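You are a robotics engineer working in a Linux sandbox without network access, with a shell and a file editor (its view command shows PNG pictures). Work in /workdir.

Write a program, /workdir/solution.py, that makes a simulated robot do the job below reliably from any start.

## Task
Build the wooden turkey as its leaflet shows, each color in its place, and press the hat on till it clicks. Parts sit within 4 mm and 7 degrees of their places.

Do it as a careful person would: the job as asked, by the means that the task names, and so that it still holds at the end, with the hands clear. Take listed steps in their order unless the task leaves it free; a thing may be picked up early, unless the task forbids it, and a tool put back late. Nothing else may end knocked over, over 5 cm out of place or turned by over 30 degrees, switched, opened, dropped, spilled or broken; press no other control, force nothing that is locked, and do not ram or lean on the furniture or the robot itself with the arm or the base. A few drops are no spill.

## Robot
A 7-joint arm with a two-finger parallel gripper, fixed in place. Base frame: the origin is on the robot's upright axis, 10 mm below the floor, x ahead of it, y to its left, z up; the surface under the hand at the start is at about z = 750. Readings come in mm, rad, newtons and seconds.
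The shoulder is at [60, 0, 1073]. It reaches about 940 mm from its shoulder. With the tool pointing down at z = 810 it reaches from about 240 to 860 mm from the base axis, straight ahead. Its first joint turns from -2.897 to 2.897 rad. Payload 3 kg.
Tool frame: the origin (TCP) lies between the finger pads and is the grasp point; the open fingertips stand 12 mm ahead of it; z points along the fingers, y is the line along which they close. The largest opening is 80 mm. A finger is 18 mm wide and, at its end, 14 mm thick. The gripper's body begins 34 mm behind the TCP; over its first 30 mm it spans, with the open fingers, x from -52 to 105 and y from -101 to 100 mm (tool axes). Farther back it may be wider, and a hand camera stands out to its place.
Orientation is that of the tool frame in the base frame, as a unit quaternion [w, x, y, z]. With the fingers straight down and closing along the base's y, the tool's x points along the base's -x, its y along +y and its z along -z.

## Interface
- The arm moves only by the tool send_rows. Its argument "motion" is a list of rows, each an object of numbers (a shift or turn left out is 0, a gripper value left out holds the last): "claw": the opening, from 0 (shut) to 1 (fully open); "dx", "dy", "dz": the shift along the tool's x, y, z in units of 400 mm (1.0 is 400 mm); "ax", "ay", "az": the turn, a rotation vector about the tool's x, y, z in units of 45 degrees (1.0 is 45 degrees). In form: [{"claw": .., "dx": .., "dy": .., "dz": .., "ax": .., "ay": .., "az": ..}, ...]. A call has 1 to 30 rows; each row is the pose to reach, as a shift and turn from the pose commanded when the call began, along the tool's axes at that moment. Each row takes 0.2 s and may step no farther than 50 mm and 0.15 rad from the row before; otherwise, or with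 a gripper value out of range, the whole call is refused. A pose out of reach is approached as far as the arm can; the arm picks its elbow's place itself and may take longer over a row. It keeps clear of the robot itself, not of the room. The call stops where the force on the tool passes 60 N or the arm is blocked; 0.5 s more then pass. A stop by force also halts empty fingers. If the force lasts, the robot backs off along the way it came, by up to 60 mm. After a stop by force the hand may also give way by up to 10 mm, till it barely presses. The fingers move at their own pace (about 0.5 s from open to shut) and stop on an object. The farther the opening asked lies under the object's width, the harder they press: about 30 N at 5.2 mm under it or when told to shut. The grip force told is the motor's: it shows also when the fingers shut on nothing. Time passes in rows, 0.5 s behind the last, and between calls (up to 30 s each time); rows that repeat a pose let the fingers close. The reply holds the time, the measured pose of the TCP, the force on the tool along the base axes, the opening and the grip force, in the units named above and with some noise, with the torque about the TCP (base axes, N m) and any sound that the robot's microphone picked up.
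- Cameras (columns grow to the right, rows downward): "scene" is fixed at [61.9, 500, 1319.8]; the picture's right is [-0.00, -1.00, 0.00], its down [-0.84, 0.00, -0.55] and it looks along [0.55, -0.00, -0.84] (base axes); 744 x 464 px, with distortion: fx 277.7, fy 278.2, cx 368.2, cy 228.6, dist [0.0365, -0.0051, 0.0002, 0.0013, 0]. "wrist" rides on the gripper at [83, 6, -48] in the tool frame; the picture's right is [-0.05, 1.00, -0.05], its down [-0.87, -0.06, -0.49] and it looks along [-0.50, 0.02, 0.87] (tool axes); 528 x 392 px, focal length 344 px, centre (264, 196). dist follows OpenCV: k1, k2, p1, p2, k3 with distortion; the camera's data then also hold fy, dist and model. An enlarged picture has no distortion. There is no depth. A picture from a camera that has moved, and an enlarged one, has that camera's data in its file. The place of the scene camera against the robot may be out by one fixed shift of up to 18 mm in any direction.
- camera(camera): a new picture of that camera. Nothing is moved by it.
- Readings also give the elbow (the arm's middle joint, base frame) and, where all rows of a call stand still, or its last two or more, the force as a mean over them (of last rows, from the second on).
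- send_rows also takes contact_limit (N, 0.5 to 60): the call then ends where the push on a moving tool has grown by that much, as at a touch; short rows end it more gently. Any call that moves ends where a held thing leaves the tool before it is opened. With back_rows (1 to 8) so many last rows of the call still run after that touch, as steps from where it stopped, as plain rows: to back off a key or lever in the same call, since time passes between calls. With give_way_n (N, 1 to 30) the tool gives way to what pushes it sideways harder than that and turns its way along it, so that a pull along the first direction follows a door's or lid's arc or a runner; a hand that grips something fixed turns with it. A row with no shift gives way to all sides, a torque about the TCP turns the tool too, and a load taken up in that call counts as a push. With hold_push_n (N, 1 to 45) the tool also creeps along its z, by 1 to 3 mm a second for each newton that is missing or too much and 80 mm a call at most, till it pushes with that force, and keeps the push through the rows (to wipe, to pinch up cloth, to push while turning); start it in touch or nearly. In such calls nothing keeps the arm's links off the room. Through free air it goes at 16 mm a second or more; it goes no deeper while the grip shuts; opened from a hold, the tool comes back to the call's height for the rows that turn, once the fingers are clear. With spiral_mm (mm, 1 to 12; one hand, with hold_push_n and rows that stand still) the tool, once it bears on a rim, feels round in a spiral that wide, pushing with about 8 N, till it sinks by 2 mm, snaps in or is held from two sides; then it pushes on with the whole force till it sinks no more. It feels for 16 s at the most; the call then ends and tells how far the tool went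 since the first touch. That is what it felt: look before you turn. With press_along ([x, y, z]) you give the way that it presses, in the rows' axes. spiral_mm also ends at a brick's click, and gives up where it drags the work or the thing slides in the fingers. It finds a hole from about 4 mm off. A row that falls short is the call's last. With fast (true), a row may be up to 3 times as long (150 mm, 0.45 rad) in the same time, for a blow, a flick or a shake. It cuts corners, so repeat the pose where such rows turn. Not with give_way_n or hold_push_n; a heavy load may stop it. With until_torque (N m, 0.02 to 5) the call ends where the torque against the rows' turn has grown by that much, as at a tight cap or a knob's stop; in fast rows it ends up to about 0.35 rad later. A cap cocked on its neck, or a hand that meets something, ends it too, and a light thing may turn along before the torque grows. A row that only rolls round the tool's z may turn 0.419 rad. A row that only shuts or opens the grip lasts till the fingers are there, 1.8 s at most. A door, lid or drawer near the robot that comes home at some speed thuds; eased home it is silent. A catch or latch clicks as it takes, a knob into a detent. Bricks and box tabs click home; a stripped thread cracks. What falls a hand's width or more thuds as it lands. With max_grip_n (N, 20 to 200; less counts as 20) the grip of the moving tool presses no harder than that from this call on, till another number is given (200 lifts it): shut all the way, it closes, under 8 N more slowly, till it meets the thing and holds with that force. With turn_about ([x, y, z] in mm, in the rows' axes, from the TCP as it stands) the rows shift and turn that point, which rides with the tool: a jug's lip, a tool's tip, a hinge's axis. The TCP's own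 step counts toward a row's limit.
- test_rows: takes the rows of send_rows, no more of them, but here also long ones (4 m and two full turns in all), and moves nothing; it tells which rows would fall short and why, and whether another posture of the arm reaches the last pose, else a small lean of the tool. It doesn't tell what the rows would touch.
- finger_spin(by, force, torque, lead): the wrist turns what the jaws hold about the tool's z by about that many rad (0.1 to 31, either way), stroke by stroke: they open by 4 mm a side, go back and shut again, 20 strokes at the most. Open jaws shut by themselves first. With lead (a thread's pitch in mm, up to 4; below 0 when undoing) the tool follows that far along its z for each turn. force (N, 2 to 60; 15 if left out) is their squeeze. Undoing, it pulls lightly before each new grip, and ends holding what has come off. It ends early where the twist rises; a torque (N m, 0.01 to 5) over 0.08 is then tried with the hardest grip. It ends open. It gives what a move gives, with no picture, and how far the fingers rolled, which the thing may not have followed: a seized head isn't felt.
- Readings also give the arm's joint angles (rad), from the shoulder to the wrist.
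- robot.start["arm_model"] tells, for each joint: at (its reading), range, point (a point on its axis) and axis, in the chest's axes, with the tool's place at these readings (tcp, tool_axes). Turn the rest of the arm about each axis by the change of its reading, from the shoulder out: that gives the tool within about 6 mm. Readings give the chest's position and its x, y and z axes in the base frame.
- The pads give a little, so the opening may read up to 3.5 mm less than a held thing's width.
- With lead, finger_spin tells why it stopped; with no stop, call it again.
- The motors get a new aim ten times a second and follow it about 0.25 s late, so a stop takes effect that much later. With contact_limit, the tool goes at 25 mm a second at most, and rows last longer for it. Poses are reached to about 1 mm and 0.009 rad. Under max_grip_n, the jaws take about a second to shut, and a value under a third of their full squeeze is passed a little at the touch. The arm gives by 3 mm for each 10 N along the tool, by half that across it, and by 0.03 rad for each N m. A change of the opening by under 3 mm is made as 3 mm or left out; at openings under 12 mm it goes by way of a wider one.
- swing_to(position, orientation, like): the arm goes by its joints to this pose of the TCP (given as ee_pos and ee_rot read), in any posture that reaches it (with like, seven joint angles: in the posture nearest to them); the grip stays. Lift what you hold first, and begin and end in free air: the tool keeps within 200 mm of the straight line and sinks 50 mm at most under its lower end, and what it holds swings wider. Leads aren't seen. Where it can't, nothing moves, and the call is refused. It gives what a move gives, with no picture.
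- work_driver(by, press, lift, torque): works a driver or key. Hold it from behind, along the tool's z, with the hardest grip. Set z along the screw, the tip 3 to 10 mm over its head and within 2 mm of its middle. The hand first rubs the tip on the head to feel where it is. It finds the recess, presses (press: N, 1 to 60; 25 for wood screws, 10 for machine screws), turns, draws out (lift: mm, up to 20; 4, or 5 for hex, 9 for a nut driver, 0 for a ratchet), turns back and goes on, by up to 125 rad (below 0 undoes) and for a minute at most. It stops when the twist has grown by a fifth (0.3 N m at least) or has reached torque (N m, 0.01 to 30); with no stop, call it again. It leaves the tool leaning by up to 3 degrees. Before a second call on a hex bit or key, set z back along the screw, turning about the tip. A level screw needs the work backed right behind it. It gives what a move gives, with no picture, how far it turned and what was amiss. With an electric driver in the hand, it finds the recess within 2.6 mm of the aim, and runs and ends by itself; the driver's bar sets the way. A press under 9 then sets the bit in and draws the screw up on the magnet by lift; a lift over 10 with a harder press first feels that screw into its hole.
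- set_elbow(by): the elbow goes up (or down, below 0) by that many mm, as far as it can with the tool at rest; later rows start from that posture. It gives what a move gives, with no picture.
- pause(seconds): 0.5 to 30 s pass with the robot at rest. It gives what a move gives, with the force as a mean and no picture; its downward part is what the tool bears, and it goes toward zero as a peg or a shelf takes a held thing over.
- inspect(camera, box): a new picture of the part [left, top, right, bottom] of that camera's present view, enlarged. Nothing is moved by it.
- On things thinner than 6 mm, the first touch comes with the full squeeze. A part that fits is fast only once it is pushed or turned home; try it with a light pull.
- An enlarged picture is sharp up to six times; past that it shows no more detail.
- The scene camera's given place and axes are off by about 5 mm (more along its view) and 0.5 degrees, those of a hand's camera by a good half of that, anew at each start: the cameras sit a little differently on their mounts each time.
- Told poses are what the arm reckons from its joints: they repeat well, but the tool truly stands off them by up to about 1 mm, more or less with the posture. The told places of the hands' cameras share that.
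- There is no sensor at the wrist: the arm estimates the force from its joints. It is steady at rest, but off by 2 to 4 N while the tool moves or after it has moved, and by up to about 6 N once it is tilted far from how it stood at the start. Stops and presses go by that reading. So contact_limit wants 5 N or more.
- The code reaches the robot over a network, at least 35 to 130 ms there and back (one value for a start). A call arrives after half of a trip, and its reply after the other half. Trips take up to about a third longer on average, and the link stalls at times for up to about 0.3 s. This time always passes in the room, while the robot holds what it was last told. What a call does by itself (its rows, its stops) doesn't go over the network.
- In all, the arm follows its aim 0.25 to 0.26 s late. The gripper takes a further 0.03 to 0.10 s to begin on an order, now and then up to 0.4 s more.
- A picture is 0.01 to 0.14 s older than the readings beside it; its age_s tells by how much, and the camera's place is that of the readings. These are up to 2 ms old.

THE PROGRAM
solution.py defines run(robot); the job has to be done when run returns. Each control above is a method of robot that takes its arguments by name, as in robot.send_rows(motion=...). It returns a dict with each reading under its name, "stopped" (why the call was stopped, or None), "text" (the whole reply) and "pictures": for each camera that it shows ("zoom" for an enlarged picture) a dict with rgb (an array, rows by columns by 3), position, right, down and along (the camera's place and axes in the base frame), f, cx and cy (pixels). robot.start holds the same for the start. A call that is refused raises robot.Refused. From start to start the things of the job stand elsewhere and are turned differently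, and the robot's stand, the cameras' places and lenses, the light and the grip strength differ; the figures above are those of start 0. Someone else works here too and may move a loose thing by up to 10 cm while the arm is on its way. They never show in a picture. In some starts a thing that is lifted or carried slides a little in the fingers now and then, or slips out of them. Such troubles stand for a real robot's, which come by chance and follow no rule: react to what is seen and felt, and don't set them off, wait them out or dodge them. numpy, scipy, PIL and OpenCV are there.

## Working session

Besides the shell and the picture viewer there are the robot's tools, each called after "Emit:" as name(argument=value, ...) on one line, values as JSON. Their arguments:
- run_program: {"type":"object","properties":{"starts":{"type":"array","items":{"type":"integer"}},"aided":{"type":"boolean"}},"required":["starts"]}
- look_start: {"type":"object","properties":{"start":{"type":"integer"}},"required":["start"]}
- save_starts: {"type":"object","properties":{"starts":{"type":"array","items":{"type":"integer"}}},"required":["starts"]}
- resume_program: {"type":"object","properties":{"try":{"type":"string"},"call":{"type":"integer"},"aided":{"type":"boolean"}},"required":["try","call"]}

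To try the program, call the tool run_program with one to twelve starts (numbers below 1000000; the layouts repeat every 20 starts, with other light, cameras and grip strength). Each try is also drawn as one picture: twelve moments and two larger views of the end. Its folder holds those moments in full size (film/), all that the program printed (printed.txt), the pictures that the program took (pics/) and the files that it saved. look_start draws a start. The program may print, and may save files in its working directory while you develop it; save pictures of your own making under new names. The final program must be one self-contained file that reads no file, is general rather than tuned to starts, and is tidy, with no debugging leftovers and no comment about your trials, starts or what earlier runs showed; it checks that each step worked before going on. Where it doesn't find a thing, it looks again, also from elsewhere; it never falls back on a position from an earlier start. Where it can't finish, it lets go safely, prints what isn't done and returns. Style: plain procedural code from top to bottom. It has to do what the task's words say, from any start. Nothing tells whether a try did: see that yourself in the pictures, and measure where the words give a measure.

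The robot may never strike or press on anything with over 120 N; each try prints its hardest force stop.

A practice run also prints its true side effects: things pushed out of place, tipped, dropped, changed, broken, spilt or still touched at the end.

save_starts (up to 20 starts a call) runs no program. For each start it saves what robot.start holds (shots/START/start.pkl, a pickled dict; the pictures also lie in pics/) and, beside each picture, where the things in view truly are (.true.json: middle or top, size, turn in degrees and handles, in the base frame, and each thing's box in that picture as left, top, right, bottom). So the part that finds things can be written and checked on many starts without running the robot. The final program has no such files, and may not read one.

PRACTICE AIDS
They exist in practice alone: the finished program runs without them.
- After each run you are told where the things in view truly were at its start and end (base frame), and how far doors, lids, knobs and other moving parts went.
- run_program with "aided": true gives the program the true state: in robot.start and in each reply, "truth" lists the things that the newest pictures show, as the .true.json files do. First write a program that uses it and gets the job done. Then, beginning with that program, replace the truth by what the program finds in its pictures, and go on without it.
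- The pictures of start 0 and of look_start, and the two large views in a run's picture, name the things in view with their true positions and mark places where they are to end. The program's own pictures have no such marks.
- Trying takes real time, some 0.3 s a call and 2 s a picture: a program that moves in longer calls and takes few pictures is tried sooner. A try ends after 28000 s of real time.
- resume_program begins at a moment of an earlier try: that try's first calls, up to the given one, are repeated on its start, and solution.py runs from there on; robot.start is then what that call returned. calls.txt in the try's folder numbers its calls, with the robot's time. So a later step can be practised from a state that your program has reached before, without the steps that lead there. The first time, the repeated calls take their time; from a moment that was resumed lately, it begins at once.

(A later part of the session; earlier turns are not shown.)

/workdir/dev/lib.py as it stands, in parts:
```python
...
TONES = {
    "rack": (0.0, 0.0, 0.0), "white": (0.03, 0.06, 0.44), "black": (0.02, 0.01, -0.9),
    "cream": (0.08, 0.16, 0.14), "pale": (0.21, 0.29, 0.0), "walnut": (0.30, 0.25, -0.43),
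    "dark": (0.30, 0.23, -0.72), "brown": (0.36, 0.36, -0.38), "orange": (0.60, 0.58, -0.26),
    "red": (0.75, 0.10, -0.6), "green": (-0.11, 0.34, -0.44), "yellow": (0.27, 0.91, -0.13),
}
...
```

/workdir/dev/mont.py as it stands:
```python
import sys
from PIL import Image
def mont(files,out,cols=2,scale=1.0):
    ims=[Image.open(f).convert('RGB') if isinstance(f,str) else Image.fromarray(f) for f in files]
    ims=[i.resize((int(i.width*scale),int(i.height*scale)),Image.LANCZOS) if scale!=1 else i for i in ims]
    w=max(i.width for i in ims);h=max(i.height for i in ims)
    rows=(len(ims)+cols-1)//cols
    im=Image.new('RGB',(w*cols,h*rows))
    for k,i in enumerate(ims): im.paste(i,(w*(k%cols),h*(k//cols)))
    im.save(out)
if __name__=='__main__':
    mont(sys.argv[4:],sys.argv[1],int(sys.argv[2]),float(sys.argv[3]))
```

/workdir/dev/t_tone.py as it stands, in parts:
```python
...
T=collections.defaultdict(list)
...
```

Emit:
run_program(starts=[60,62,64,70], aided=true)

```text
start 60: the program ran to its end; ended at 1236 s after 828 calls; force stops 0; side effects: none; picture: runs/026_start60/film.png
truly, at the start (base frame, mm): turkey body middle [423.0, 423.0, 800.0], turned 125.0 degrees; large orange feather middle [235.0, 598.0, 820.0], turned -48.0 degrees; large red feather middle [340.0, 635.0, 820.0], turned -48.0 degrees; large yellow feather middle [225.0, 763.0, 820.0], turned -48.0 degrees; large orange feather middle [282.0, 699.0, 820.0], turned -48.0 degrees; large red feather middle [177.0, 662.0, 820.0], turned -48.0 degrees; small green feather middle [565.0, 264.0, 801.0], turned -60.0 degrees; small green feather middle [58.0, 598.0, 801.0], turned -49.0 degrees; small cream feather middle [723.0, 218.0, 801.0], turned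 -40.0 degrees; small cream feather middle [689.0, 266.0, 801.0], turned -54.0 degrees; turkey wing middle [639.0, 335.0, 791.0], turned 127.0 degrees; turkey wing middle [537.0, 69.0, 791.0], turned 133.0 degrees; turkey head middle [672.0, 171.0, 771.0], turned 133.0 degrees; orange pumpkin middle [161.0, 480.0, 775.0], turned 57.0 degrees; white pumpkin middle [454.0, 146.0, 775.0], turned 1.0 degrees; turkey hat middle [622.0, 101.0, 770.0], turned -26.0 degrees
truly, at the end (base frame, mm): turkey body middle [422.0, 423.0, 800.0], turned 126.0 degrees; large orange feather middle [430.0, 327.0, 853.0], turned 126.0 degrees; large red feather middle [333.0, 460.0, 853.0], turned -54.0 degrees; large yellow feather middle [380.0, 392.0, 891.0], turned -54.0 degrees; large orange feather middle [354.0, 431.0, 881.0], turned -54.0 degrees; large red feather middle [409.0, 356.0, 881.0], turned 126.0 degrees; small green feather middle [434.0, 366.0, 854.0], turned -54.0 degrees; small green feather middle [415.0, 393.0, 870.0], turned 126.0 degrees; small cream feather middle [391.0, 425.0, 870.0], turned 126.0 degrees; small cream feather middle [371.0, 453.0, 854.0], turned 126.0 degrees; turkey wing middle [469.0, 373.0, 824.0], turned 126.0 degrees; turkey wing middle [390.0, 483.0, 824.0], turned -54.0 degrees; turkey head middle [433.0, 431.0, 876.0], turned 126.0 degrees; orange pumpkin middle [508.0, 382.0, 789.0], turned 14.0 degrees; white pumpkin middle [410.0, 518.0, 789.0], turned 29.0 degrees; turkey hat middle [429.0, 428.0, 929.0], turned -20.0 degrees
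oryor ggcc ow 0.98
Trouble: the white pumpkin is not under the hand
The turkey is built.

start 62: the program ran to its end; ended at 1299 s after 795 calls; force stops 0; side effects: none; picture: runs/026_start62/film.png
truly, at the start (base frame, mm): turkey body middle [651.0, 110.0, 787.0], turned -164.0 degrees; large red feather middle [466.0, 442.0, 807.0], turned -77.0 degrees; large orange feather middle [485.0, 363.0, 807.0], turned -77.0 degrees; large yellow feather middle [551.0, 504.0, 807.0], turned -77.0 degrees; large red feather middle [589.0, 347.0, 807.0], turned -77.0 degrees; large orange feather middle [570.0, 425.0, 807.0], turned -77.0 degrees; small cream feather middle [752.0, -154.0, 789.0], turned -74.0 degrees; small green feather middle [753.0, -242.0, 789.0], turned 103.0 degrees; small green feather middle [693.0, -88.0, 789.0], turned -69.0 degrees; small cream feather middle [344.0, 467.0, 789.0], turned -75.0 degrees; turkey wing middle [632.0, -145.0, 779.0], turned -78.0 degrees; turkey wing middle [538.0, -290.0, 779.0], turned 99.0 degrees; turkey head middle [655.0, -396.0, 751.0], turned -51.0 degrees; white pumpkin middle [594.0, -254.0, 764.0], turned 115.0 degrees; orange pumpkin middle [368.0, 318.0, 764.0], turned -21.0 degrees; turkey hat middle [701.0, -257.0, 760.0], turned 56.0 degrees
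truly, at the end (base frame, mm): turkey body middle [587.0, 92.0, 787.0], turned -165.0 degrees; large red feather middle [557.0, 35.0, 864.0], turned 15.0 degrees; large orange feather middle [524.0, 27.0, 838.0], turned 15.0 degrees; large yellow feather middle [600.0, 45.0, 873.0], turned -165.0 degrees; large red feather middle [674.0, 68.0, 838.0], turned -165.0 degrees; large orange feather middle [641.0, 58.0, 864.0], turned -165.0 degrees; small cream feather middle [544.0, 57.0, 838.0], turned 15.0 degrees; small green feather middle [574.0, 66.0, 853.0], turned -165.0 degrees; small green feather middle [611.0, 76.0, 853.0], turned 15.0 degrees; small cream feather middle [641.0, 84.0, 839.0], turned 15.0 degrees; turkey wing middle [646.0, 117.0, 810.0], turned 15.0 degrees; turkey wing middle [523.0, 83.0, 810.0], turned -165.0 degrees; turkey head middle [584.0, 105.0, 860.0], turned -166.0 degrees; white pumpkin middle [652.0, 155.0, 777.0], turned -112.0 degrees; orange pumpkin middle [499.0, 113.0, 777.0], turned 73.0 degrees; turkey hat middle [585.0, 100.0, 909.0], turned 50.0 degrees
royro cggc wo 0.922
The turkey is built.

start 64: the program ran to its end; ended at 1218 s after 772 calls; force stops 0; side effects: none; picture: runs/026_start64/film.png
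truly, at the start (base frame, mm): turkey body middle [423.0, 499.0, 790.0], turned -120.0 degrees; large red feather middle [290.0, 646.0, 810.0], turned -31.0 degrees; large orange feather middle [217.0, 688.0, 810.0], turned -31.0 degrees; large yellow feather middle [145.0, 731.0, 810.0], turned -31.0 degrees; large red feather middle [129.0, 623.0, 810.0], turned -31.0 degrees; large orange feather middle [202.0, 579.0, 810.0], turned -31.0 degrees; small green feather middle [613.0, 302.0, 791.0], turned 165.0 degrees; small cream feather middle [658.0, 403.0, 791.0], turned -17.0 degrees; small green feather middle [701.0, 167.0, 791.0], turned -15.0 degrees; small cream feather middle [48.0, 545.0, 791.0], turned -31.0 degrees; turkey wing middle [605.0, 382.0, 782.0], turned -34.0 degrees; turkey wing middle [761.0, 348.0, 782.0], turned -25.0 degrees; turkey head middle [756.0, 272.0, 762.0], turned 159.0 degrees; orange pumpkin middle [169.0, 469.0, 766.0], turned -136.0 degrees; white pumpkin middle [692.0, 341.0, 766.0], turned 89.0 degrees; turkey hat middle [575.0, 218.0, 761.0], turned 26.0 degrees
truly, at the end (base frame, mm): turkey body middle [390.0, 442.0, 790.0], turned -120.0 degrees; large red feather middle [473.0, 487.0, 843.0], turned -120.0 degrees; large orange feather middle [456.0, 456.0, 870.0], turned -120.0 degrees; large yellow feather middle [434.0, 416.0, 880.0], turned -120.0 degrees; large red feather middle [410.0, 377.0, 870.0], turned 60.0 degrees; large orange feather middle [392.0, 347.0, 843.0], turned -120.0 degrees; small green feather middle [400.0, 413.0, 859.0], turned 60.0 degrees; small cream feather middle [420.0, 447.0, 859.0], turned 60.0 degrees; small green feather middle [436.0, 476.0, 844.0], turned -120.0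 degrees; small cream feather middle [383.0, 384.0, 844.0], turned 60.0 degrees; turkey wing middle [416.0, 504.0, 814.0], turned -120.0 degrees; turkey wing middle [349.0, 388.0, 814.0], turned -120.0 degrees; turkey head middle [378.0, 448.0, 866.0], turned -120.0 degrees; orange pumpkin middle [393.0, 537.0, 779.0], turned -59.0 degrees; white pumpkin middle [309.0, 393.0, 779.0], turned 68.0 degrees; turkey hat middle [382.0, 446.0, 917.0], turned -133.0 degrees
royro gcgc ow 0.965
The turkey is built.

start 70: the program ran to its end; ended at 457 s after 330 calls; force stops 0; side effects: none; picture: runs/026_start70/film.png
truly, at the start (base frame, mm): turkey body middle [475.0, 524.0, 798.0], turned -75.0 degrees; large orange feather middle [241.0, 602.0, 819.0], turned -38.0 degrees; large red feather middle [342.0, 661.0, 819.0], turned -38.0 degrees; large yellow feather middle [203.0, 766.0, 819.0], turned -38.0 degrees; large orange feather middle [274.0, 715.0, 819.0], turned -38.0 degrees; large red feather middle [172.0, 657.0, 819.0], turned -38.0 degrees; small green feather middle [806.0, 324.0, 800.0], turned 161.0 degrees; small green feather middle [108.0, 592.0, 800.0], turned 137.0 degrees; small cream feather middle [643.0, 308.0, 800.0], turned 154.0 degrees; small cream feather middle [707.0, 155.0, 800.0], turned 154.0 degrees; turkey wing middle [706.0, 396.0, 790.0], turned 134.0 degrees; turkey wing middle [623.0, 419.0, 790.0], turned 164.0 degrees; turkey head middle [723.0, 325.0, 770.0], turned -106.0 degrees; orange pumpkin middle [573.0, 258.0, 773.0], turned -140.0 degrees; white pumpkin middle [196.0, 499.0, 773.0], turned 164.0 degrees; turkey hat middle [746.0, 106.0, 767.0], turned -80.0 degrees
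truly, at the end (base frame, mm): turkey body middle [475.0, 524.0, 798.0], turned -75.0 degrees; large orange feather middle [501.0, 618.0, 853.0], turned -75.0 degrees; large red feather middle [547.0, 457.0, 853.0], turned 105.0 degrees; large yellow feather middle [203.0, 766.0, 819.0], turned -38.0 degrees; large orange feather middle [274.0, 715.0, 819.0], turned -38.0 degrees; large red feather middle [172.0, 657.0, 819.0], turned -38.0 degrees; small green feather middle [806.0, 324.0, 800.0], turned 161.0 degrees; small green feather middle [108.0, 592.0, 800.0], turned 137.0 degrees; small cream feather middle [643.0, 308.0, 800.0], turned 154.0 degrees; small cream feather middle [707.0, 155.0, 800.0], turned 154.0 degrees; turkey wing middle [706.0, 396.0, 790.0], turned 134.0 degrees; turkey wing middle [623.0, 419.0, 790.0], turned 164.0 degrees; turkey head middle [723.0, 325.0, 770.0], turned -106.0 degrees; orange pumpkin middle [573.0, 258.0, 773.0], turned -140.0 degrees; white pumpkin middle [196.0, 499.0, 773.0], turned 164.0 degrees; turkey hat middle [746.0, 106.0, 767.0], turned -80.0 degrees
oryor ggcc ow 0.997
Trouble: the red large is not where it was
Trouble: the red large is not where it was
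Trouble: the red large is not where it was
```

```bash
cd /workdir; grep -n -B14 -A3 TROUBLE runs/026_start70/log.txt | cut -c1-200 | head -90; echo ----; grep -n -B8 -A3 TROUBLE runs/026_start60/log.txt | cut -c1-200; cat dev/show.py dev/why.py
```

```text
29-[148|45] FETCH call 98 orange large cost 2.4 w 46.3 tilt 34 to body
30-[157|45]   follow orange large [32] [0.94, 0.95] [ 0.1 -0.5  0.   0.4 -0.2  0.4] 
31-[160|45]   follow orange large [33] [0.93, 0.93] [-0.1  0.4 -0.   0.2  0.1 -0.2] 
32-[169|45]   hold 34 [0.95, 0.95, 0.95, 0.78] [ 0.9  0.1  0.5 -0.9 -0.7 -0.2] w 45.5 
33-[169|45] PUT call 112 orange large cost 2.4 to body
34-[175|46]   hold 35 [0.95, 0.95, 0.95, 0.89] [ 0.6  0.2  0.   0.  -0.2  0.3] w 45.5 
35-[175|46]   follow body [35] [0.85, 0.85] [ 0.7  0.8  0.1  0.   0.  -0.1] 
36-[180|46]   hold 36 [0.94, 0.94, 0.94, 0.93] [ 0.  0.  0. -0. -0.  0.] w 45.1 
37-[180|46]   follow body [35, 36] [0.88, 0.88] [-0.5 -0.5  0.5  0.  -0.  -0.2] 
38-[188|46]   hold 37 [0.94, 0.94, 0.94, 0.92] [ 0.  0.  0. -0.  0.  0.] w 45.1 
39-[188|46]   follow body [37] [0.78, 0.78] [ 0.3  0.3 -0.1 -0.  -0.   0.2] 
40-[188|46]   set_in True [0.  0.3 0.2] true-est [ 0.5 -0.3 -0.9] tilt 48 48.0
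41-[188|46]   release F [0.  1.6 1. ]
42-[194|46] ADV call 127
43:[205|47] TROUBLE call 137 the red large is not where it was ['run:1862', 'build:1816', 'advance:1742', 'examine:1475']
44-[232|47]    mv [1.1 0.3 0.6] F [-0.4  0.1 -0.7] None 
45-[263|50] BODY 58 [0.89, 0.89, 0.37, 0.36] [ 0.2  0.3  0.   0.  -0.   0.2]
46-[284|50]   follow body [59, 60, 61, 62] [0.89, 0.89] [-0.1 -0.1 -0.2 -0.  -0.  -0.1] 
47-[284|50]   follow orange large [59, 60, 61, 62] [0.64, 0.97] [-0.7 -0.8 -0.  -1.8  2.9  0.1] 
48-[284|53] find hat black 0.42 (array([746., 105., 764.]), 23)
49-[284|56] PUSHBODY None
50-[284|56] ADV call 204
51:[305|57] TROUBLE call 213 the red large is not where it was ['run:1862', 'build:1816', 'advance:1742', 'examine:1475']
52-[337|58]    mv [-1.   0.8 -0.5] F [ 0.6 -1.9 -0.4] None 
53-[365|60] BODY 83 [0.89, 0.88, 0.36, 0.36] [ 0.3  0.3  0.1  0.  -0.   0.2]
54-[385|60]   follow body [84, 85, 86, 87] [0.89, 0.89] [-0.  -0.1  0.3 -0.  -0.   0. ] 
--
59-[402|65] FETCH call 289 red large cost 0.5 w 6.0 tilt 15 to body
60-[407|65]   follow red large [91] [0.92, 0.92] [ 0.7  0.2  0.1  0.1 -0.   0.3] 
61-[410|65]   follow red large [92] [0.92, 0.92] [-0.1  0.2 -0.3  0.1  0.1  0.1] 
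62-[419|65]   hold 93 [0.94, 0.94, 0.94, 0.93] [-0.4  0.3 -0.   0.1  0.2  0. ] w 5.9 
63-[419|65] PUT call 302 red large cost 0.5 to body
64-[426|65]   hold 94 [0.92, 0.93, 0.91, 0.92] [ 0.  0.  0.  0.  0. -0.] w 5.9 
65-[426|65]   follow body [94] [0.86, 0.86] [-0.2  0.2 -0.1 -0.   0.  -0.2] 
66-[432|65]   hold 95 [0.94, 0.94, 0.94, 0.94] [ 0.  0.  0. -0.  0.  0.] w 5.9 
67-[432|65]   follow body [94, 95] [0.89, 0.89] [ 0.1  0.1 -0.  -0.   0.  -0.1] 
68-[440|65]   hold 96 [0.92, 0.94, 0.84, 0.93] [ 0.  0. -0. -0.  0.  0.] w 5.9 
69-[440|65]   follow body [96] [0.87, 0.87] [-0.3  0.1  0.1  0.   0.   0. ] 
70-[440|65]   set_in True [0.5 0.2 0.2] true-est [ 1.2 -1.  -0.4] tilt 48 47.7
71-[440|65]   release F [ 2.6 -3.9  0.3]
72-[446|65] ADV call 316
73:[457|66] TROUBLE call 326 the red large is not where it was ['run:1862', 'build:1816', 'advance:1742', 'examine:1475']
74-[457|66] END
----
305-[1027|110]   follow body [182, 183] [0.77, 0.77] [-0.1 -0.1  0.1 -0.  -0.   0.1] 
306-[1034|110]   set_in True [ 0.4 -0.1  0.1] true-est [-0.  -0.7  0.3] tilt 0 0.3
307-[1034|110]   release F [0.8 0.8 2.9]
308-[1038|110] ADV call 695
309-[1055|111] EXAMINE white pumpkin 186 [0.69, 0.75, 0.71, 0.44, 0.55] [  1.    0.6  -0.3   0.1  -0.7 -19.6] at [454.4 146.4 775.5] lean 0.2
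310-[1055|116] FETCH call 706 white pumpkin cost 2.6 w 6.5 tilt 16 to peg
311-[1066|116]   follow white pumpkin [187] [0.8, 0.8] [ 0.7  0.2 -0.2  0.8 -0.6 -4. ] 
312-[1069|116]   follow white pumpkin [188] [0.03, 0.02] [0. 0. 0. 0. 0. 0.] NO
313:[1069|116] TROUBLE call 713 the white pumpkin is not under the hand ['run:1862', 'build:1816', 'advance:1748', 'fetch:1490']
314-[1133|118] BODY 206 [0.75, 0.69, 0.5, 0.34] [ 0.6 -0.2 -0.   0.   0.   0.3]
315-[1154|118]   follow body [207, 208, 209, 210] [0.73, 0.73] [ 0.2  0.1 -0.1 -0.   0.   0.1] 
316-[1154|118]   follow red large [207, 208, 209, 210] [0.92, 0.92] [-0.7 -0.2 -0.4 -0.2  2.7  1. ] 
# show.py run cols scale n n n... : pictures with the overlay of the state before the fit (negative n: no overlay)
from common import *
R=recs(sys.argv[1]);ims=[]
for a in sys.argv[4:]:
    n=abs(int(a));p=use(R[n]);th=[t for t in known_things() if t['kind'] not in('leaflet','rack')]
    im=draw(p,[],1)
    if a[0]!='-':
      for t in th:
        X,_,_=outline(t,p,80,blockers(p,[o for o in th if o is not t]))
        for q in project(p,X): cv2.circle(im,tuple(np.int32(q*16)),12,(0,255,0),-1,shift=4)
    cv2.putText(im,f"{n} {R[n][3][-2]}/{R[n][3][-1]}",(4,16),0,.5,(255,255,0),1);ims.append(im)
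mont(ims,'view/s.png',int(sys.argv[2]),float(sys.argv[3]))
from common import *
def loadw(s):
    if s[0]=='w': w=pickle.load(open(f'dev/world/{s[1:]}.pkl','rb'));ans=w['ans']
    elif s.isdigit(): w,ans=pickle.load(open(f'dev/w_{s}.pkl','rb'))
    else: w=pickle.load(open(f'runs/{s}/w0.pkl','rb'));ans=w['ans']
    W.clear();W.update(w);W['shapes']={}
    for g,(x,y) in zip(W['pegs'],PEGS): g['within']=sized(shift(x,y,PLATE_TOP))
    r=W['arm']['range']
    if r[0,0]<-2.77: r+=(.06,-.06);r[2]=(-1.1,1.1);r[3,0]=.62
    r[3,0]=.68
    return leaflet_steps(ans)
def mount_upto(steps,k):
    for kind,col,base,within in sum(steps[:k],[]):
        p=[p for p in W['parts'] if p['kind']==kind and p['colour']==col and not p['base']][0];p.update(base=base,within=within)
    known_things()
def culprit(tool,op,part):
    res=[(hand_room(tool,op,cKDTree(np.zeros((1,3)))),'ground/fence'),(hand_room(tool,op,cKDTree(W['clutter']))+.01,'clutter')]
    for t in known_things(part):
        if t['kind']!='rack': res.append((hand_room(tool,op,cKDTree(apply(t['pose'],shape('large')['cloud']*(.78,0,1)) if t['kind']=='large' and t['base'] else cloud_of(t)))+.02,t['kind']))
    r=min(res);return f"{r[1]}{r[0]:.0f}"
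def why(tool,op,ways,part,around):
    c=stop_cost(tool,op,ways,around,{})[0]
    if c<np.inf: return f'OK{c:.1f}'+culprit(tool,op,part)
    if hand_room(tool,op,around)<=1.5: return 'hit '+culprit(tool,op,part)
    j=posture_for(tool)
    if j is None: return 'reach'
    if arm_room(j,around)<5: return f'arm{arm_room(j,around):.0f}'
    for tag,way in (('back',tool[:3,2]*-HOVER),('out',ways[-1])):
        h=shift(way)@tool
        if posture_for(raised(h,h[2,3]+50),j) is None or posture_for(h,j) is None: return tag+' reach'
        for k,p in enumerate([shift(way/2)@tool]+[raised(h,h[2,3]+r) for r in (0,25,50)]):
            if hand_room(p,op,around)<=1.5: return f'{tag}{k} '+culprit(p,op,part)
def table(part,place,take=True,leave=True):
    around=surroundings(part)
    for cost,grasp,G,w in grasps(part):
        s=f"c{cost:.1f} w{w:.0f} z{G[:3,2].round(2)} x{G[:3,0].round(1)} "
        if take: s+='| '+why(squared(part)@G,w+SLACK,ways_clear(part,part['pose'],way_out(squared(part)),around),part,around)
        if leave:
            goal=place[2]['pose']@place[3];s+=f' | {180-lean(goal@G):.0f} '+why(goal@G,w+SLACK,ways_clear(part,goal,way_out(goal),around),part,around)
        print(s)
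def surveyed(run):
    if run.isdigit():
        P,st,ans=stock(int(run));P=[dict(p,fixed=False,maps={}) for p in survey_of(P)]
    else: R=recs(run);P=[use(r) for r in R if 'survey' in r[3]][:14]
    loadw(run);W.setdefault('held',None);return P
ALL='021_start43 022_start40 021_start41 022_start42 022_start44 50 51 52 53 54 55 56 57 58 59'.split()
```

```bash
cd /workdir; cat dev/src/2_fit.py
```

```text
# ---------------------------------------------------------------- fitting things to pictures

FINGER = np.vstack([box((-9.5, 9.5), (-0.3, 15), (12.5,)), box((-11, 11), (-0.3, 27), (-40, -24))])
FINGER_FACES = faces_of(FINGER)


def picture_from(raw, fixed=False):
    """A picture with what the hand did just then. Those of the fixed camera get the hand camera's colours."""
    told = shift(raw["position"])
    told[:3, :3] = Rotation.from_matrix(np.array([raw["right"], raw["down"], raw["along"]]).T).as_matrix()
    rgb = np.clip(np.asarray(raw["rgb"]) * (W["scene gain"] if fixed else 1), 0, 255).astype(np.uint8)
    return {"rgb": rgb, "told": told, "f": raw["f"], "centre": np.array([raw["cx"] - 0.5, raw["cy"] - 0.5]),
            "fixed": fixed, "maps": {}, "tool": W["tool"], "load": [dict(W["held"])] if W["held"] else [],
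            "fingers": [W["tool"] @ turn(z=side) @ shift(0, W["opening"] / 2, 0) for side in (0, 180)]}


def eye(picture):
    return picture["told"] if picture["fixed"] else picture["told"] @ W["mount"]


def project(picture, points, camera=None):
    camera = eye(picture) if camera is None else camera
    local = (points - camera[:3, 3]) @ camera[:3, :3]
    return local[..., :2] / np.maximum(local[..., 2:], 5.0) * picture["f"] + picture["centre"]


def pixels_per_mm(picture, point):
    return picture["f"] / np.linalg.norm(point - eye(picture)[:3, 3])


def in_frame(picture, pixels, margin=3):
    size = np.array(picture["rgb"].shape[1::-1])
    return np.all((pixels >= margin) & (pixels <= size - 1 - margin), axis=-1)


def sample(image, pixels):
    grid = pixels.reshape(len(pixels), -1, 2).astype(np.float32)
    values = cv2.remap(image, grid, None, cv2.INTER_LINEAR, borderMode=cv2.BORDER_REPLICATE)
    return values.reshape(pixels.shape[:-1] + image.shape[2:])


def tone_of(rgb):
    logs = np.log(np.asarray(rgb, np.float32) + 8)
    return np.stack([logs[..., 0] - logs[..., 1], logs[..., 1] - logs[..., 2], logs.mean(-1)], -1)


def likeness(tones, name):
    """How well measured tones agree with a named one, from 0 to 1. Shade is allowed for."""
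    wanted = np.array(TONES[name])
    strength = np.hypot(*wanted[:2])
    along = unit(wanted[:2] + 1e-6)
    off = tones - (W["neutral"] + wanted).astype(np.float32)
    error = ((off[..., 0] * along[0] + off[..., 1] * along[1]) / (0.04 + 0.26 * strength)) ** 2
    error += ((off[..., 0] * along[1] - off[..., 1] * along[0]) / (0.035 + 0.11 * strength)) ** 2
    error += (off[..., 2] / (0.35 if name in ("white", "black") else 0.55)) ** 2
    return np.exp(-error / 2).astype(np.float32)


def tone_map(picture, name):
    """A picture's likeness to a tone; for "mark", its brightness."""
    if name not in picture["maps"]:
        tones = tone_of(cv2.GaussianBlur(picture["rgb"].astype(np.float32), (0, 0), 0.9))
        picture["maps"][name] = tones[..., 2] / 0.4 if name == "mark" else likeness(tones, name)
    return picture["maps"][name]


def blockers(picture, things):
    """The convex pieces that may hide something in a picture: (tone, faces, pose, middle, radius)."""
    found = [(None, FINGER_FACES, pose, apply(pose, (0, 12, -14)), 34) for pose in picture["fingers"]]
    if picture["fixed"]:
        found += [(None, faces, picture["tool"], picture["tool"][:3, 3], 300) for _, faces in W["hand"]]
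    for thing in (*things, *picture["load"]):
        model = shape(thing["kind"])
        found += [(thing["colour"] if tone == "own" else None, faces, thing["pose"], middle_of(thing),
                   model["radius"]) for tone, _, faces in model["pieces"]]
    return found


def crosses(faces, pose, start, ends, beyond):
    """Which sight lines meet a convex piece: before their ends, or anywhere where beyond is set."""
    origin = (start - pose[:3, 3]) @ pose[:3, :3]
    rate = ((ends - start) @ pose[:3, :3]) @ faces[:, :3].T
    where = -(faces[:, :3] @ origin + faces[:, 3] + 0.2) / np.where(np.abs(rate) < 1e-9, 1e-9, rate)
    enters = np.where(rate < 0, where, 0).max(1, initial=0)
    leaves = np.where(rate >= 0, where, np.inf).min(1, initial=np.inf)
    return (enters < leaves) & ((enters < 1) | beyond)


def hidden(picture, points, pieces, tones):
    start = eye(picture)[:3, 3]
    rays = unit(points - start)
    result = np.zeros(len(points), bool)
    for tone, faces, pose, middle, radius in pieces:
        to_middle = middle - start
        near = np.flatnonzero(to_middle @ to_middle - (rays @ to_middle) ** 2 < radius ** 2)
        if len(near):
            result[near] |= crosses(faces, pose, start, points[near], tones[near] == tone)
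    return result


def outline(thing, picture, count, others):
    """Points on the edges of a thing that a picture should show, their outward normals in the
    picture, and the tones on their inner sides."""
    model, pose, start = shape(thing["kind"]), thing["pose"], eye(picture)[:3, 3]
    spacing = max(2.0, 5 * model["radius"] * pixels_per_mm(picture, middle_of(thing)) / count)
    names = [thing["colour"] if piece[0] == "own" else piece[0] for piece in model["pieces"]]
    spots = model["marks"]
    place, dark, normal = apply(pose, spots[:, :3]), spots[:, 3:6] @ pose[:3, :3].T, spots[:, 6:9] @ pose[:3, :3].T
    view = unit(start - place)
    facing, slope = (view * normal).sum(1), (view * dark).sum(1)
    seen = (facing > 0.35) & (slope > spots[:, 9] * facing) & (slope < spots[:, 10] * facing)
    along = unit(project(picture, place + np.cross(normal, dark)) - project(picture, place))
    points, normals, owners = [place[seen]], [(along[:, ::-1] * (-1, 1))[seen]], [np.full(seen.sum(), -1)]
    for index, (tone, corners, _) in enumerate(model["pieces"]):
        if tone is None:
            continue
        corners = apply(pose, corners)
        pixels = project(picture, corners)
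        ring = cv2.convexHull(pixels.astype(np.float32), returnPoints=False)[:, 0]
        after = np.roll(ring, -1)
        sides = pixels[after] - pixels[ring]
        lengths = np.linalg.norm(sides, axis=1)
        ends = np.cumsum(lengths)
        at = np.arange(spacing / 2, ends[-1], spacing)[:4 * count]
        side = np.searchsorted(ends, at)
        share = ((ends[side] - at) / lengths[side])[:, None]
        points.append(corners[ring[side]] * share + corners[after[side]] * (1 - share))
        normals.append(unit(sides[side])[:, ::-1] * (1, -1))
        owners.append(np.full(len(at), index))
    points, normals, owners = np.vstack(points), np.vstack(normals), np.concatenate(owners)
    tones = np.array([str(name) for name in names] + ["mark"])[owners]
    keep = in_frame(picture, project(picture, points)) & ~hidden(picture, points, others, tones)
    for index, (_, _, faces) in enumerate(model["pieces"]):
        rest = np.flatnonzero(keep & (owners != index) & (owners >= 0))
        keep[rest] = ~crosses(faces, pose, start, points[rest], tones[rest] == names[index])
    return points[keep], normals[keep], tones[keep]


def search(thing, pictures, poses, reach=0.0, step=2.5, probe=2.0, others=()):
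    """Tries poses, each shifted over a grid: a level one, or one across the fixed camera's view.
    Returns (score, pose) for each, the best first."""
    line = np.arange(-round(reach / step), round(reach / step) + 1) * step
    shifts = box(line, line, (0,))
    if any(picture["fixed"] for picture in pictures):
        shifts = shifts @ eye(pictures[0])[:3, :3].T
    screens = [blockers(picture, others) for picture in pictures]
    results = []
    for pose in poses:
        total, count = np.zeros(len(shifts)), 0
        for picture, screen in zip(pictures, screens):
            points, normals, tones = outline(dict(thing, pose=pose), picture, 60, screen)
            trimmings = (tones != thing["colour"]).sum() if thing["colour"] else 0
            count += len(points) - 0.6 * trimmings
            for tone in set(tones):
                chosen = tones == tone
                pixels = project(picture, points[chosen] + shifts[:, None])
                reach_out = normals[chosen] * max(1.5, probe * pixels_per_mm(picture, pose[:3, 3]))
                image = tone_map(picture, tone)
                total += np.clip(sample(image, pixels - reach_out) - sample(image, pixels + reach_out), -1, 1).sum(1)
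        results.append((total.max() / (count + 10), shift(shifts[total.argmax()]) @ pose))
    return sorted(results, key=lambda result: -result[0])


def find_edges(picture, points, normals, tones, reach):
    """Looks across each outline point for the likeliest edge. Returns its pixel and a weight."""
    pixels = project(picture, points)
    half = int(np.clip(reach * pixels_per_mm(picture, points.mean(0)), 2.5, 40) * 2)
    offsets = np.arange(-half - 6, half + 7) / 2
    grid = pixels[:, None] + normals[:, None] * offsets[:, None]
    along = normals[:, None, ::-1] * (1, -1)
    image = cv2.GaussianBlur(picture["rgb"].astype(np.float32), (0, 0), 0.7)
    strip = sum(sample(image, grid + along * k) for k in (-1.5, 0, 1.5)) / 3

    def part(by):
        return strip[:, 6 + by:len(offsets) - 6 + by]

    change = (part(-2) + part(-1) - part(1) - part(2)) / np.sqrt(part(0).mean(2, keepdims=True) + 20)
    grey = change.mean(2)
    strength = np.sqrt(grey ** 2 + 4 * change.var(2))
    inner, outer = tone_of((part(-3) + part(-5)) / 2), tone_of((part(3) + part(5)) / 2)
    belief = np.zeros_like(grey)
    for tone in set(tones):
        rows = tones == tone
        if tone == "mark":
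            strength[rows] = np.maximum(grey[rows], 0)
            belief[rows] = np.clip((inner[rows] - outer[rows])[..., 2] / 0.3, 0, 2) ** 0.5
        else:
            belief[rows] = (0.1 + likeness(inner[rows], tone) ** 0.5) * (1.2 - likeness(outer[rows], tone))
    peak = (strength[:, 1:-1] >= strength[:, :-2]) & (strength[:, 1:-1] > strength[:, 2:])
    merit = (np.sqrt(strength) * belief * np.exp(-2 * (offsets[6:-6] / half) ** 2))[:, 1:-1] * peak
    rows, best = np.arange(len(points)), merit.argmax(1) + 1
    before, top, after = (strength[rows, best + k] for k in (-1, 0, 1))
    fine = np.clip((before - after) / np.minimum(2 * (before - 2 * top + after), -1e-6), -0.5, 0.5)
    weight = np.clip(top / 1.5 - 0.4, 0, 1) * np.clip(belief[rows, best] / 0.4, 0, 1) * (merit.max(1) > 0)
    return pixels + normals * (offsets[best + 6] + fine / 2)[:, None], weight


def match(thing, pictures, reach, others):
    """For each picture: outline points, their normals, the edges found and their weights."""
    matches = []
    for picture in pictures:
        points, normals, tones = outline(thing, picture, 160, blockers(picture, others))
        if len(points) > 3:
            matches.append((picture, points, normals, *find_edges(picture, points, normals, tones, reach)))
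    return matches


def misfit(matches, motion, mount, fixed_mount=np.eye(4)):
    """How far the edges lie from the moved outline, in units of what a picture can tell."""
    errors = []
    for picture, points, normals, edges, _ in matches:
        pixels = project(picture, apply(motion, points), picture["told"] @ (fixed_mount if picture["fixed"] else mount))
        errors.append(((pixels - edges) * normals).sum(1) / (0.45 + 0.2 * pixels_per_mm(picture, points[0])))
    return np.concatenate(errors)


def solve(errors_of, values, spread, weights, width):
    """Robust least squares for values that are expected to lie within spread of zero."""
    errors = errors_of(values)
    slopes = np.stack([(errors_of(values + 0.01 * e) - errors) / 0.01 for e in np.eye(len(values))], 1)
    prior, step = 1 / np.square(spread, dtype=float), np.zeros(len(values))
    for limit in width * np.array([3, 2, 1.5, 1, 1, 1]):
        trust = weights / (1 + ((errors + slopes @ step) / limit) ** 2) ** 2 / 4
        step = -np.linalg.solve((slopes.T * trust) @ slopes + np.diag(prior),
                                (slopes.T * trust) @ errors + prior * values)
    return values + step


def nudge(values):
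    return shift(values[:3]) @ turn(*values[3:6])


def refine(thing, pictures, spread, others=(), frame=None, reaches=(4, 3, 2, 1.2)):
    """Fits a thing's pose to its edges. spread tells how far it may shift along and turn about the
    axes of frame. Returns the pose and the share of the outline that the pictures bear out."""
    frame = shift(middle_of(thing)) if frame is None else frame
    within = inverse(frame) @ thing["pose"]
    values, share = np.zeros(6), 0.0
    for reach in reaches:
        pose = frame @ nudge(values) @ within
        matches = match(dict(thing, pose=pose), pictures, reach, others)
        if not matches:
            return thing["pose"], 0.0
        weights, back = np.concatenate([m[4] for m in matches]), within @ inverse(pose)

        def errors_of(v):
            return misfit(matches, frame @ nudge(v) @ back, W["mount"])

        values = solve(errors_of, values, spread, weights, 1 + reach)
        share = weights[np.abs(errors_of(values)) < 2].sum() / (len(weights) + 5)
    return frame @ nudge(values) @ within, share


def calibrate(body, pictures):
    """Finds, from views of the body, its pose, the kit's size and how the camera sits on the hand."""
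    values, first, mount, scale = np.zeros(11), body["pose"], W["mount"], W["scale"]

    def placed(v):
        return first @ shift(v[6:9]) @ turn(z=v[9])

    def growth(v):
        return np.diag([1 + v[10] / 100] * 3 + [1])

    share = 0.0
    for reach in (3, 3, 2, 1.5, 1):
        matches = []
        for picture in pictures:
            own = body["pose"]
            if reach > 2:
                own = search(body, [picture], [own @ turn(z=a) for a in (-3, 0, 3)], 14, 1.4, 1.2)[0][1]
                own = refine(dict(body, pose=own), [picture], (9, 9, 9, 1, 1, 3), reaches=(3, 2, 2))[0]
            matches += [(picture, apply(body["pose"] @ inverse(own), points), *rest)
                        for _, points, *rest in match(dict(body, pose=own), [picture], min(reach, 2), ())]
        if not matches:
            return 0.0
        weights, back = np.concatenate([m[4] for m in matches]), inverse(body["pose"] @ growth(values))

        def errors_of(v):
            return misfit(matches, placed(v) @ growth(v) @ back, mount @ nudge(v))

        values = solve(errors_of, values, (3, 3, 6, 0.4, 0.4, 0.4, 20, 20, 20, 5, 4), weights, 15 if reach > 2 else 3)
        share = weights[np.abs(errors_of(values)) < 2.5].sum() / len(weights)
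        body["pose"] = placed(values)
        W.update(mount=mount @ nudge(values), scale=scale * growth(values)[0, 0], shapes={})
    return share
```

```bash
cd /workdir; head -30 runs/026_start70/log.txt | cut -c1-160; sed -n 55,58p runs/026_start70/log.txt;  python dev/show.py 026_start70 3 0.8 38 39 40 97 98 99; cp view/s.png view/s1.png; python dev/show.py 026_start60 2 0.8 187 188
```

```text
[7|0] REFUSED swing_to it found no way there; nothing moved [-120.08239713384609, 385.781291607133, 1079.4304358512422] [1.987875273878113, -0.3612574419622993,
[8|0] REFUSED swing_to it found no way there; nothing moved [-120.08239713384609, 385.781291607133, 1079.4304358512422] [1.987875273878113, -0.3612574419622993,
[9|0] REFUSED swing_to it found no way there; nothing moved [-120.08239713384609, 385.781291607133, 1079.4304358512422] [1.987875273878113, -0.3612574419622993,
[10|0] REFUSED swing_to it found no way there; nothing moved [-120.08239713384609, 385.781291607133, 1079.4304358512422] [1.987875273878113, -0.3612574419622993
[13|5] find body None 0.46 (array([470., 521., 805.]), 0)
[24|6] find leaflet None 0.9 (array([658., 697., 879.]), 0)
[24|11] find body None 0.36 (array([478., 528., 798.]), 0)
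[100|16] find rack None 0.63 (array([201., 622., 753.]), 0)
[100|17] find rack None 0.56 (array([677., 278., 753.]), 0)
[100|19] find leaflet None 0.91 (array([655., 694., 879.]), 0)
[100|20] find large red 0.66 (array([342., 661., 818.]), 0)
[100|21] find large red 0.51 (array([172., 657., 819.]), 2)
[100|25] find large orange 0.55 (array([241., 603., 819.]), 2)
[100|28] find large orange 0.53 (array([274., 715., 818.]), 1)
[100|29] find large yellow 0.75 (array([203., 766., 819.]), 2)
[100|29] find small green 0.81 (array([806., 324., 798.]), 0)
[100|30] find small green 0.71 (array([108., 593., 799.]), 0)
[100|30] find small cream 0.77 (array([643., 307., 799.]), 0)
[100|30] find small cream 0.69 (array([707., 154., 799.]), 0)
[100|31] find head brown 0.69 (array([723., 325., 768.]), 83)
[100|32] find wing dark 0.84 (array([706., 396., 788.]), 1)
[100|32] find wing dark 0.82 (array([623., 419., 788.]), 1)
[100|35] find hat black 0.44 (array([747., 105., 764.]), 24)
[100|36] find pumpkin orange 0.79 (array([573., 258., 772.]), 1)
[100|36] find pumpkin white 0.68 (array([196., 499., 773.]), 0)
[130|39] PUSHBODY None
[130|39] ADV call 89
[148|43] EXAMINE orange large 31 [0.69, 0.69, 0.69, 0.04] [-0.7 -0.1 -0.   0.1  0.2 -0.1] at [241.8 602.4 819. ] lean 1.7
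[148|45] FETCH call 98 orange large cost 2.4 w 46.3 tilt 34 to body
[157|45]   follow orange large [32] [0.94, 0.95] [ 0.1 -0.5  0.   0.4 -0.2  0.4] 
[385|61]   follow orange large [84, 85, 86, 87] [0.68, 0.97] [-0.8 -0.7 -0.1 -1.7  2.9  0.1] 
[385|63] PUSHBODY None
[385|63] ADV call 280
[402|64] EXAMINE red large 90 [0.37, 0.37, 0.37, 0.03] [-0.6  0.6 -0.   0.7  0.3  0.4] at [342.6 661.  818.9] lean 1.1
```

View /workdir/view/s1.png

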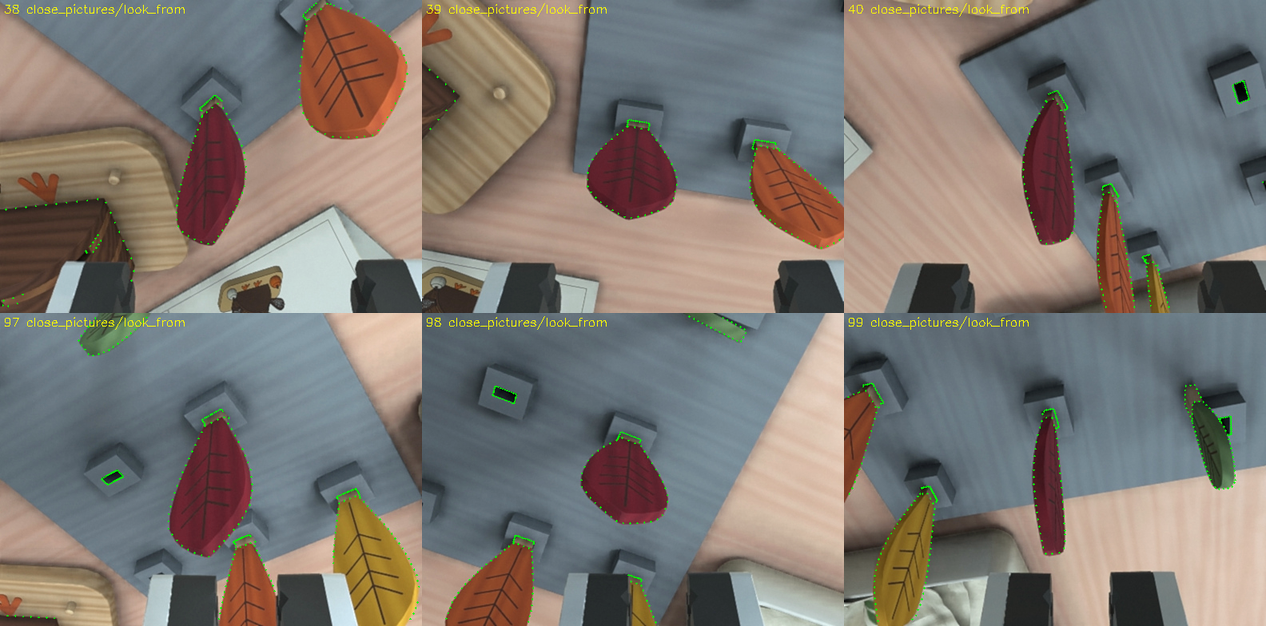

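View /workdir/view/s.png

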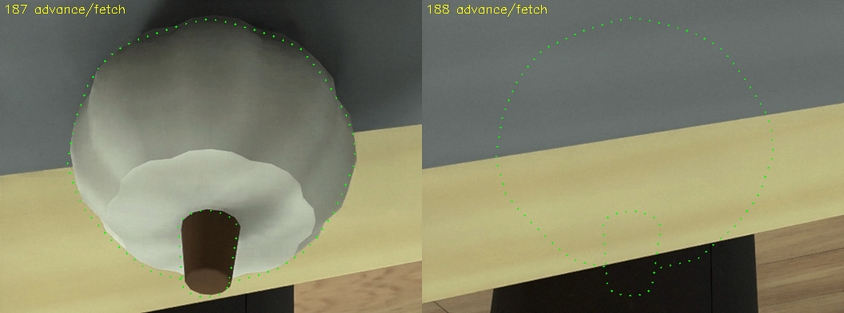

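```bash
cd /workdir; cat dev/t_tone.py dev/common.py; ls runs | tr '\n' ' '; du -sh runs; df -h . | tail -1
```

```text
from why import *
import collections
T=collections.defaultdict(list)
for run in ALL+['024_start63','024_start72','024_start79']:
    P=surveyed(run)
    for t in W['parts']+[W['body']]:
        if t['pose'] is None: continue
        k=key_of(t);V=best_views(P,k)
        if not V: continue
        try: T[name_of(t)].append(tone_of(colour_at(V,k+box((-3,3),(-3,3),(0,))))-W['neutral'])
        except Exception: pass
    T['table'].append(W['table tone']-W['neutral'])
for k,v in T.items():
    v=np.array(v);h=np.degrees(np.arctan2(v[:,1],v[:,0]));s=np.hypot(v[:,0],v[:,1]);q=(0,10,50,90,100)
    print(f"{k:15}",np.median(v,0),'hue',np.percentile(h,q).round(),'str',np.percentile(s,q),'br',np.percentile(v[:,2],q))
import sys,pickle,time; sys.path.insert(0,'/workdir/dev')
import lib
from lib import *
from mont import mont
np.set_printoptions(precision=2,suppress=True,linewidth=180)
def reset():
    W.clear();W.update(shapes={},scale=.96,mount=np.eye(4),neutral=np.array([-.06,-.03,4.65]))
def rough_neutral(pics):
    t=np.vstack([tone_of(cv2.resize(p['rgb'][:290],None,fx=.2,fy=.2,interpolation=cv2.INTER_AREA)).reshape(-1,3) for p in pics])
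    s=t[:,0]+t[:,1];lo,hi=np.percentile(s,(2,12));W['neutral']=np.median(t[(s>lo)&(s<hi)],0)
def draw(p,things,k=1,crop=None,others=()):
    im=cv2.resize(p['rgb'],None,fx=k,fy=k,interpolation=cv2.INTER_CUBIC);im=np.clip(im*(120/im.mean()),0,255).astype(np.uint8)
    for t in things:
        if t['pose'] is None: continue
        X,n,tn=outline(t,p,120,blockers(p,others))
        for q in project(p,X): cv2.circle(im,tuple(np.int32(((q+.5)*k-.5)*16)),14,(0,255,0),-1,shift=4)
    if crop:
        c=project(p,middle_of(things[0]))*k;im=cv2.getRectSubPix(im,(crop,crop),(float(c[0]),float(c[1])))
    return im
def true_pose(t): return shift(t['centre'][0],t['centre'][1],t['foot_top_z'][0])@turn(z=t['yaw'])
def ortho(P,F,hx,hy,res=1.0,rows=300):
    X=np.stack(np.meshgrid(np.arange(-hx,hx+1e-6,res),-np.arange(-hy,hy+1e-6,res)),-1);X=np.dstack([X,np.zeros(X.shape[:2])]);X=apply(F,X)
    best=np.full(X.shape[:2],-1.);im=np.zeros(X.shape[:2]+(3,),np.uint8)
    for p in P:
        u=project(p,X);ok=in_frame(p,u)&(u[...,1]<rows);w=unit(eye(p)[:3,3]-X)@F[:3,2]*ok
        v=cv2.remap(p['rgb'],u.astype(np.float32),None,cv2.INTER_CUBIC);m=(w>best)&ok;im[m]=v[m];best[m]=w[m]
    return im
def load(s):
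    tr,o,st=pickle.load(open(f'/workdir/runs/010_start{s}/survey.pkl','rb'));reset()
    body,w=pickle.load(open(f'/workdir/dev/cal_{s}.pkl','rb'));W.update(w)
    return tr,[picture_from(x[2],x[1],80) for x in o],body
import glob
def stock(s):
    f=sorted(glob.glob(f'/workdir/runs/*_start{s}/stock.pkl'))[-1];REC,st,w,ans=pickle.load(open(f,'rb'))
    W.clear();W.update(w)
    return [dict(p,rgb=cv2.imdecode(p['rgb'],1),tool=T,joints=q,load=[]) for p,T,q in REC],st,ans
def survey_of(P):
    z=[abs(p['f']-W['lens']['f'])>1 for p in P];i=z.index(True);return [p for p,k in zip(P[i:],z[i:]) if not k]
def recs(run):
    f=open(f'/workdir/runs/{run}/rec.pkl','rb');R=[]
    while True:
        try: R.append(pickle.load(f))
        except Exception: return R
def use(r):
    p,w,tr,st=r;W.clear();W.update(w);return dict({'load':[],'fixed':False},**dict(p,rgb=cv2.imdecode(p['rgb'],1),maps={}))
def state(run,call):
    W.clear();W.update(pickle.load(open(f'/workdir/runs/{run}/w_{call}.pkl','rb')));[v.update(rgb=np.zeros(v['rgb'],np.uint8)) for v in W.get('lenses',{}).values()]
def dpose(a,b):
    d=inverse(a)@b;return np.r_[d[:3,3],np.degrees(rotation_vector(d))].round(1)
002_start1 003_start0 004_start11 005_start11 006_start9 007_start9 008_start31 009_start31 010_start20 010_start21 010_start22 010_start23 010_start24 010_start25 010_start26 010_start27 010_start28 010_start29 011_start24 011_start29 012_start50 012_start51 013_start50 013_start52 013_start53 013_start54 013_start55 013_start56 013_start57 013_start58 013_start59 014_start54 014_start56 015_start53 015_start54 015_start56 015_start57 016_start54 017_start54 018_start54 019_start54 020_start54 021_start40 021_start41 021_start42 021_start43 021_start44 022_start40 022_start42 022_start44 023_start44 024_start62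 024_start63 024_start72 024_start79 025_start60 025_start62 025_start64 025_start65 025_start66 025_start70 026_start60 026_start62 026_start64 026_start70 3.0G	runs
/dev/vda        252G  4.5G   77G   6% /
```

```bash
cd /workdir; export OMP_NUM_THREADS=1 OPENBLAS_NUM_THREADS=1; sed -i "s/'024_start79'\]/'024_start79']+[f'026_start{n}' for n in (60,62,64,70)]+['025_start65','025_start66']/" dev/t_tone.py; cat >> dev/t_tone.py <<'E'
import matplotlib
E
sed -i '$d' dev/t_tone.py; cat >> dev/t_tone.py <<'E'
im=np.full((800,800,3),255,np.uint8);C={'red':(200,0,0),'orange':(255,120,0),'yellow':(200,180,0),'green':(0,150,0),'cream':(0,180,220),'brown':(150,80,30),'dark':(60,0,90),'black':(0,0,0),'white':(170,170,170),'body':(255,0,255),'table':(0,0,255)}
def px(t): return int(200+t[0]*500),int(650-t[1]*500)
for k,v in T.items():
    for t in v: cv2.circle(im,px(t),2+2*('pumpkin' in k),C[k.split()[0]],1 if 'pumpkin' in k else -1)
for k,t in TONES.items(): cv2.putText(im,'+'+k,(px(t)[0]-5,px(t)[1]+4),0,.4,(0,0,0))
mont([im],'view/s.png',1,1)
E
python dev/t_tone.py
```

```text
red large       [ 0.75  0.08 -0.6 ] hue [-5. -0.  6. 16. 19.] str [0.63 0.67 0.75 0.82 0.87] br [-0.72 -0.67 -0.6  -0.49 -0.34]
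orange large    [ 0.61  0.59 -0.37] hue [34. 35. 45. 50. 54.] str [0.68 0.75 0.84 0.95 0.97] br [-0.47 -0.42 -0.37 -0.26 -0.12]
yellow large    [ 0.27  0.9  -0.15] hue [69. 71. 74. 76. 77.] str [0.78 0.81 0.94 1.09 1.1 ] br [-0.25 -0.21 -0.15 -0.05  0.08]
green small     [-0.11  0.34 -0.46] hue [102. 103. 108. 112. 113.] str [0.29 0.32 0.36 0.39 0.48] br [-0.63 -0.57 -0.46 -0.33 -0.2 ]
cream small     [0.08 0.16 0.09] hue [54. 57. 64. 71. 73.] str [0.1  0.15 0.18 0.19 0.22] br [-0.06 -0.02  0.09  0.28  0.42]
brown head      [ 0.35  0.36 -0.36] hue [36. 40. 46. 53. 55.] str [0.45 0.46 0.51 0.56 0.6 ] br [-0.49 -0.44 -0.36 -0.29 -0.22]
dark wing       [ 0.28  0.24 -0.72] hue [22. 33. 39. 47. 51.] str [0.32 0.33 0.37 0.43 0.47] br [-0.94 -0.82 -0.72 -0.55 -0.26]
black hat       [ 0.02  0.01 -0.74] hue [-62.  -5.  33. 115. 162.] str [0.01 0.01 0.03 0.05 0.08] br [-1.03 -0.89 -0.74 -0.66 -0.6 ]
orange pumpkin  [ 0.57  0.61 -0.15] hue [36. 39. 47. 54. 56.] str [0.71 0.75 0.83 0.99 1.09] br [-0.32 -0.26 -0.15 -0.03  0.  ]
white pumpkin   [0.02 0.06 0.48] hue [53. 55. 69. 87. 88.] str [0.05 0.06 0.07 0.08 0.08] br [0.39 0.42 0.48 0.53 0.62]
body            [ 0.28  0.26 -0.39] hue [24. 35. 41. 47. 49.] str [0.33 0.34 0.38 0.44 0.45] br [-0.6  -0.49 -0.39 -0.33 -0.31]
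table           [0.13 0.27 0.28] hue [34. 54. 63. 76. 77.] str [0.23 0.25 0.31 0.4  0.42] br [0.14 0.17 0.28 0.34 0.39]
```

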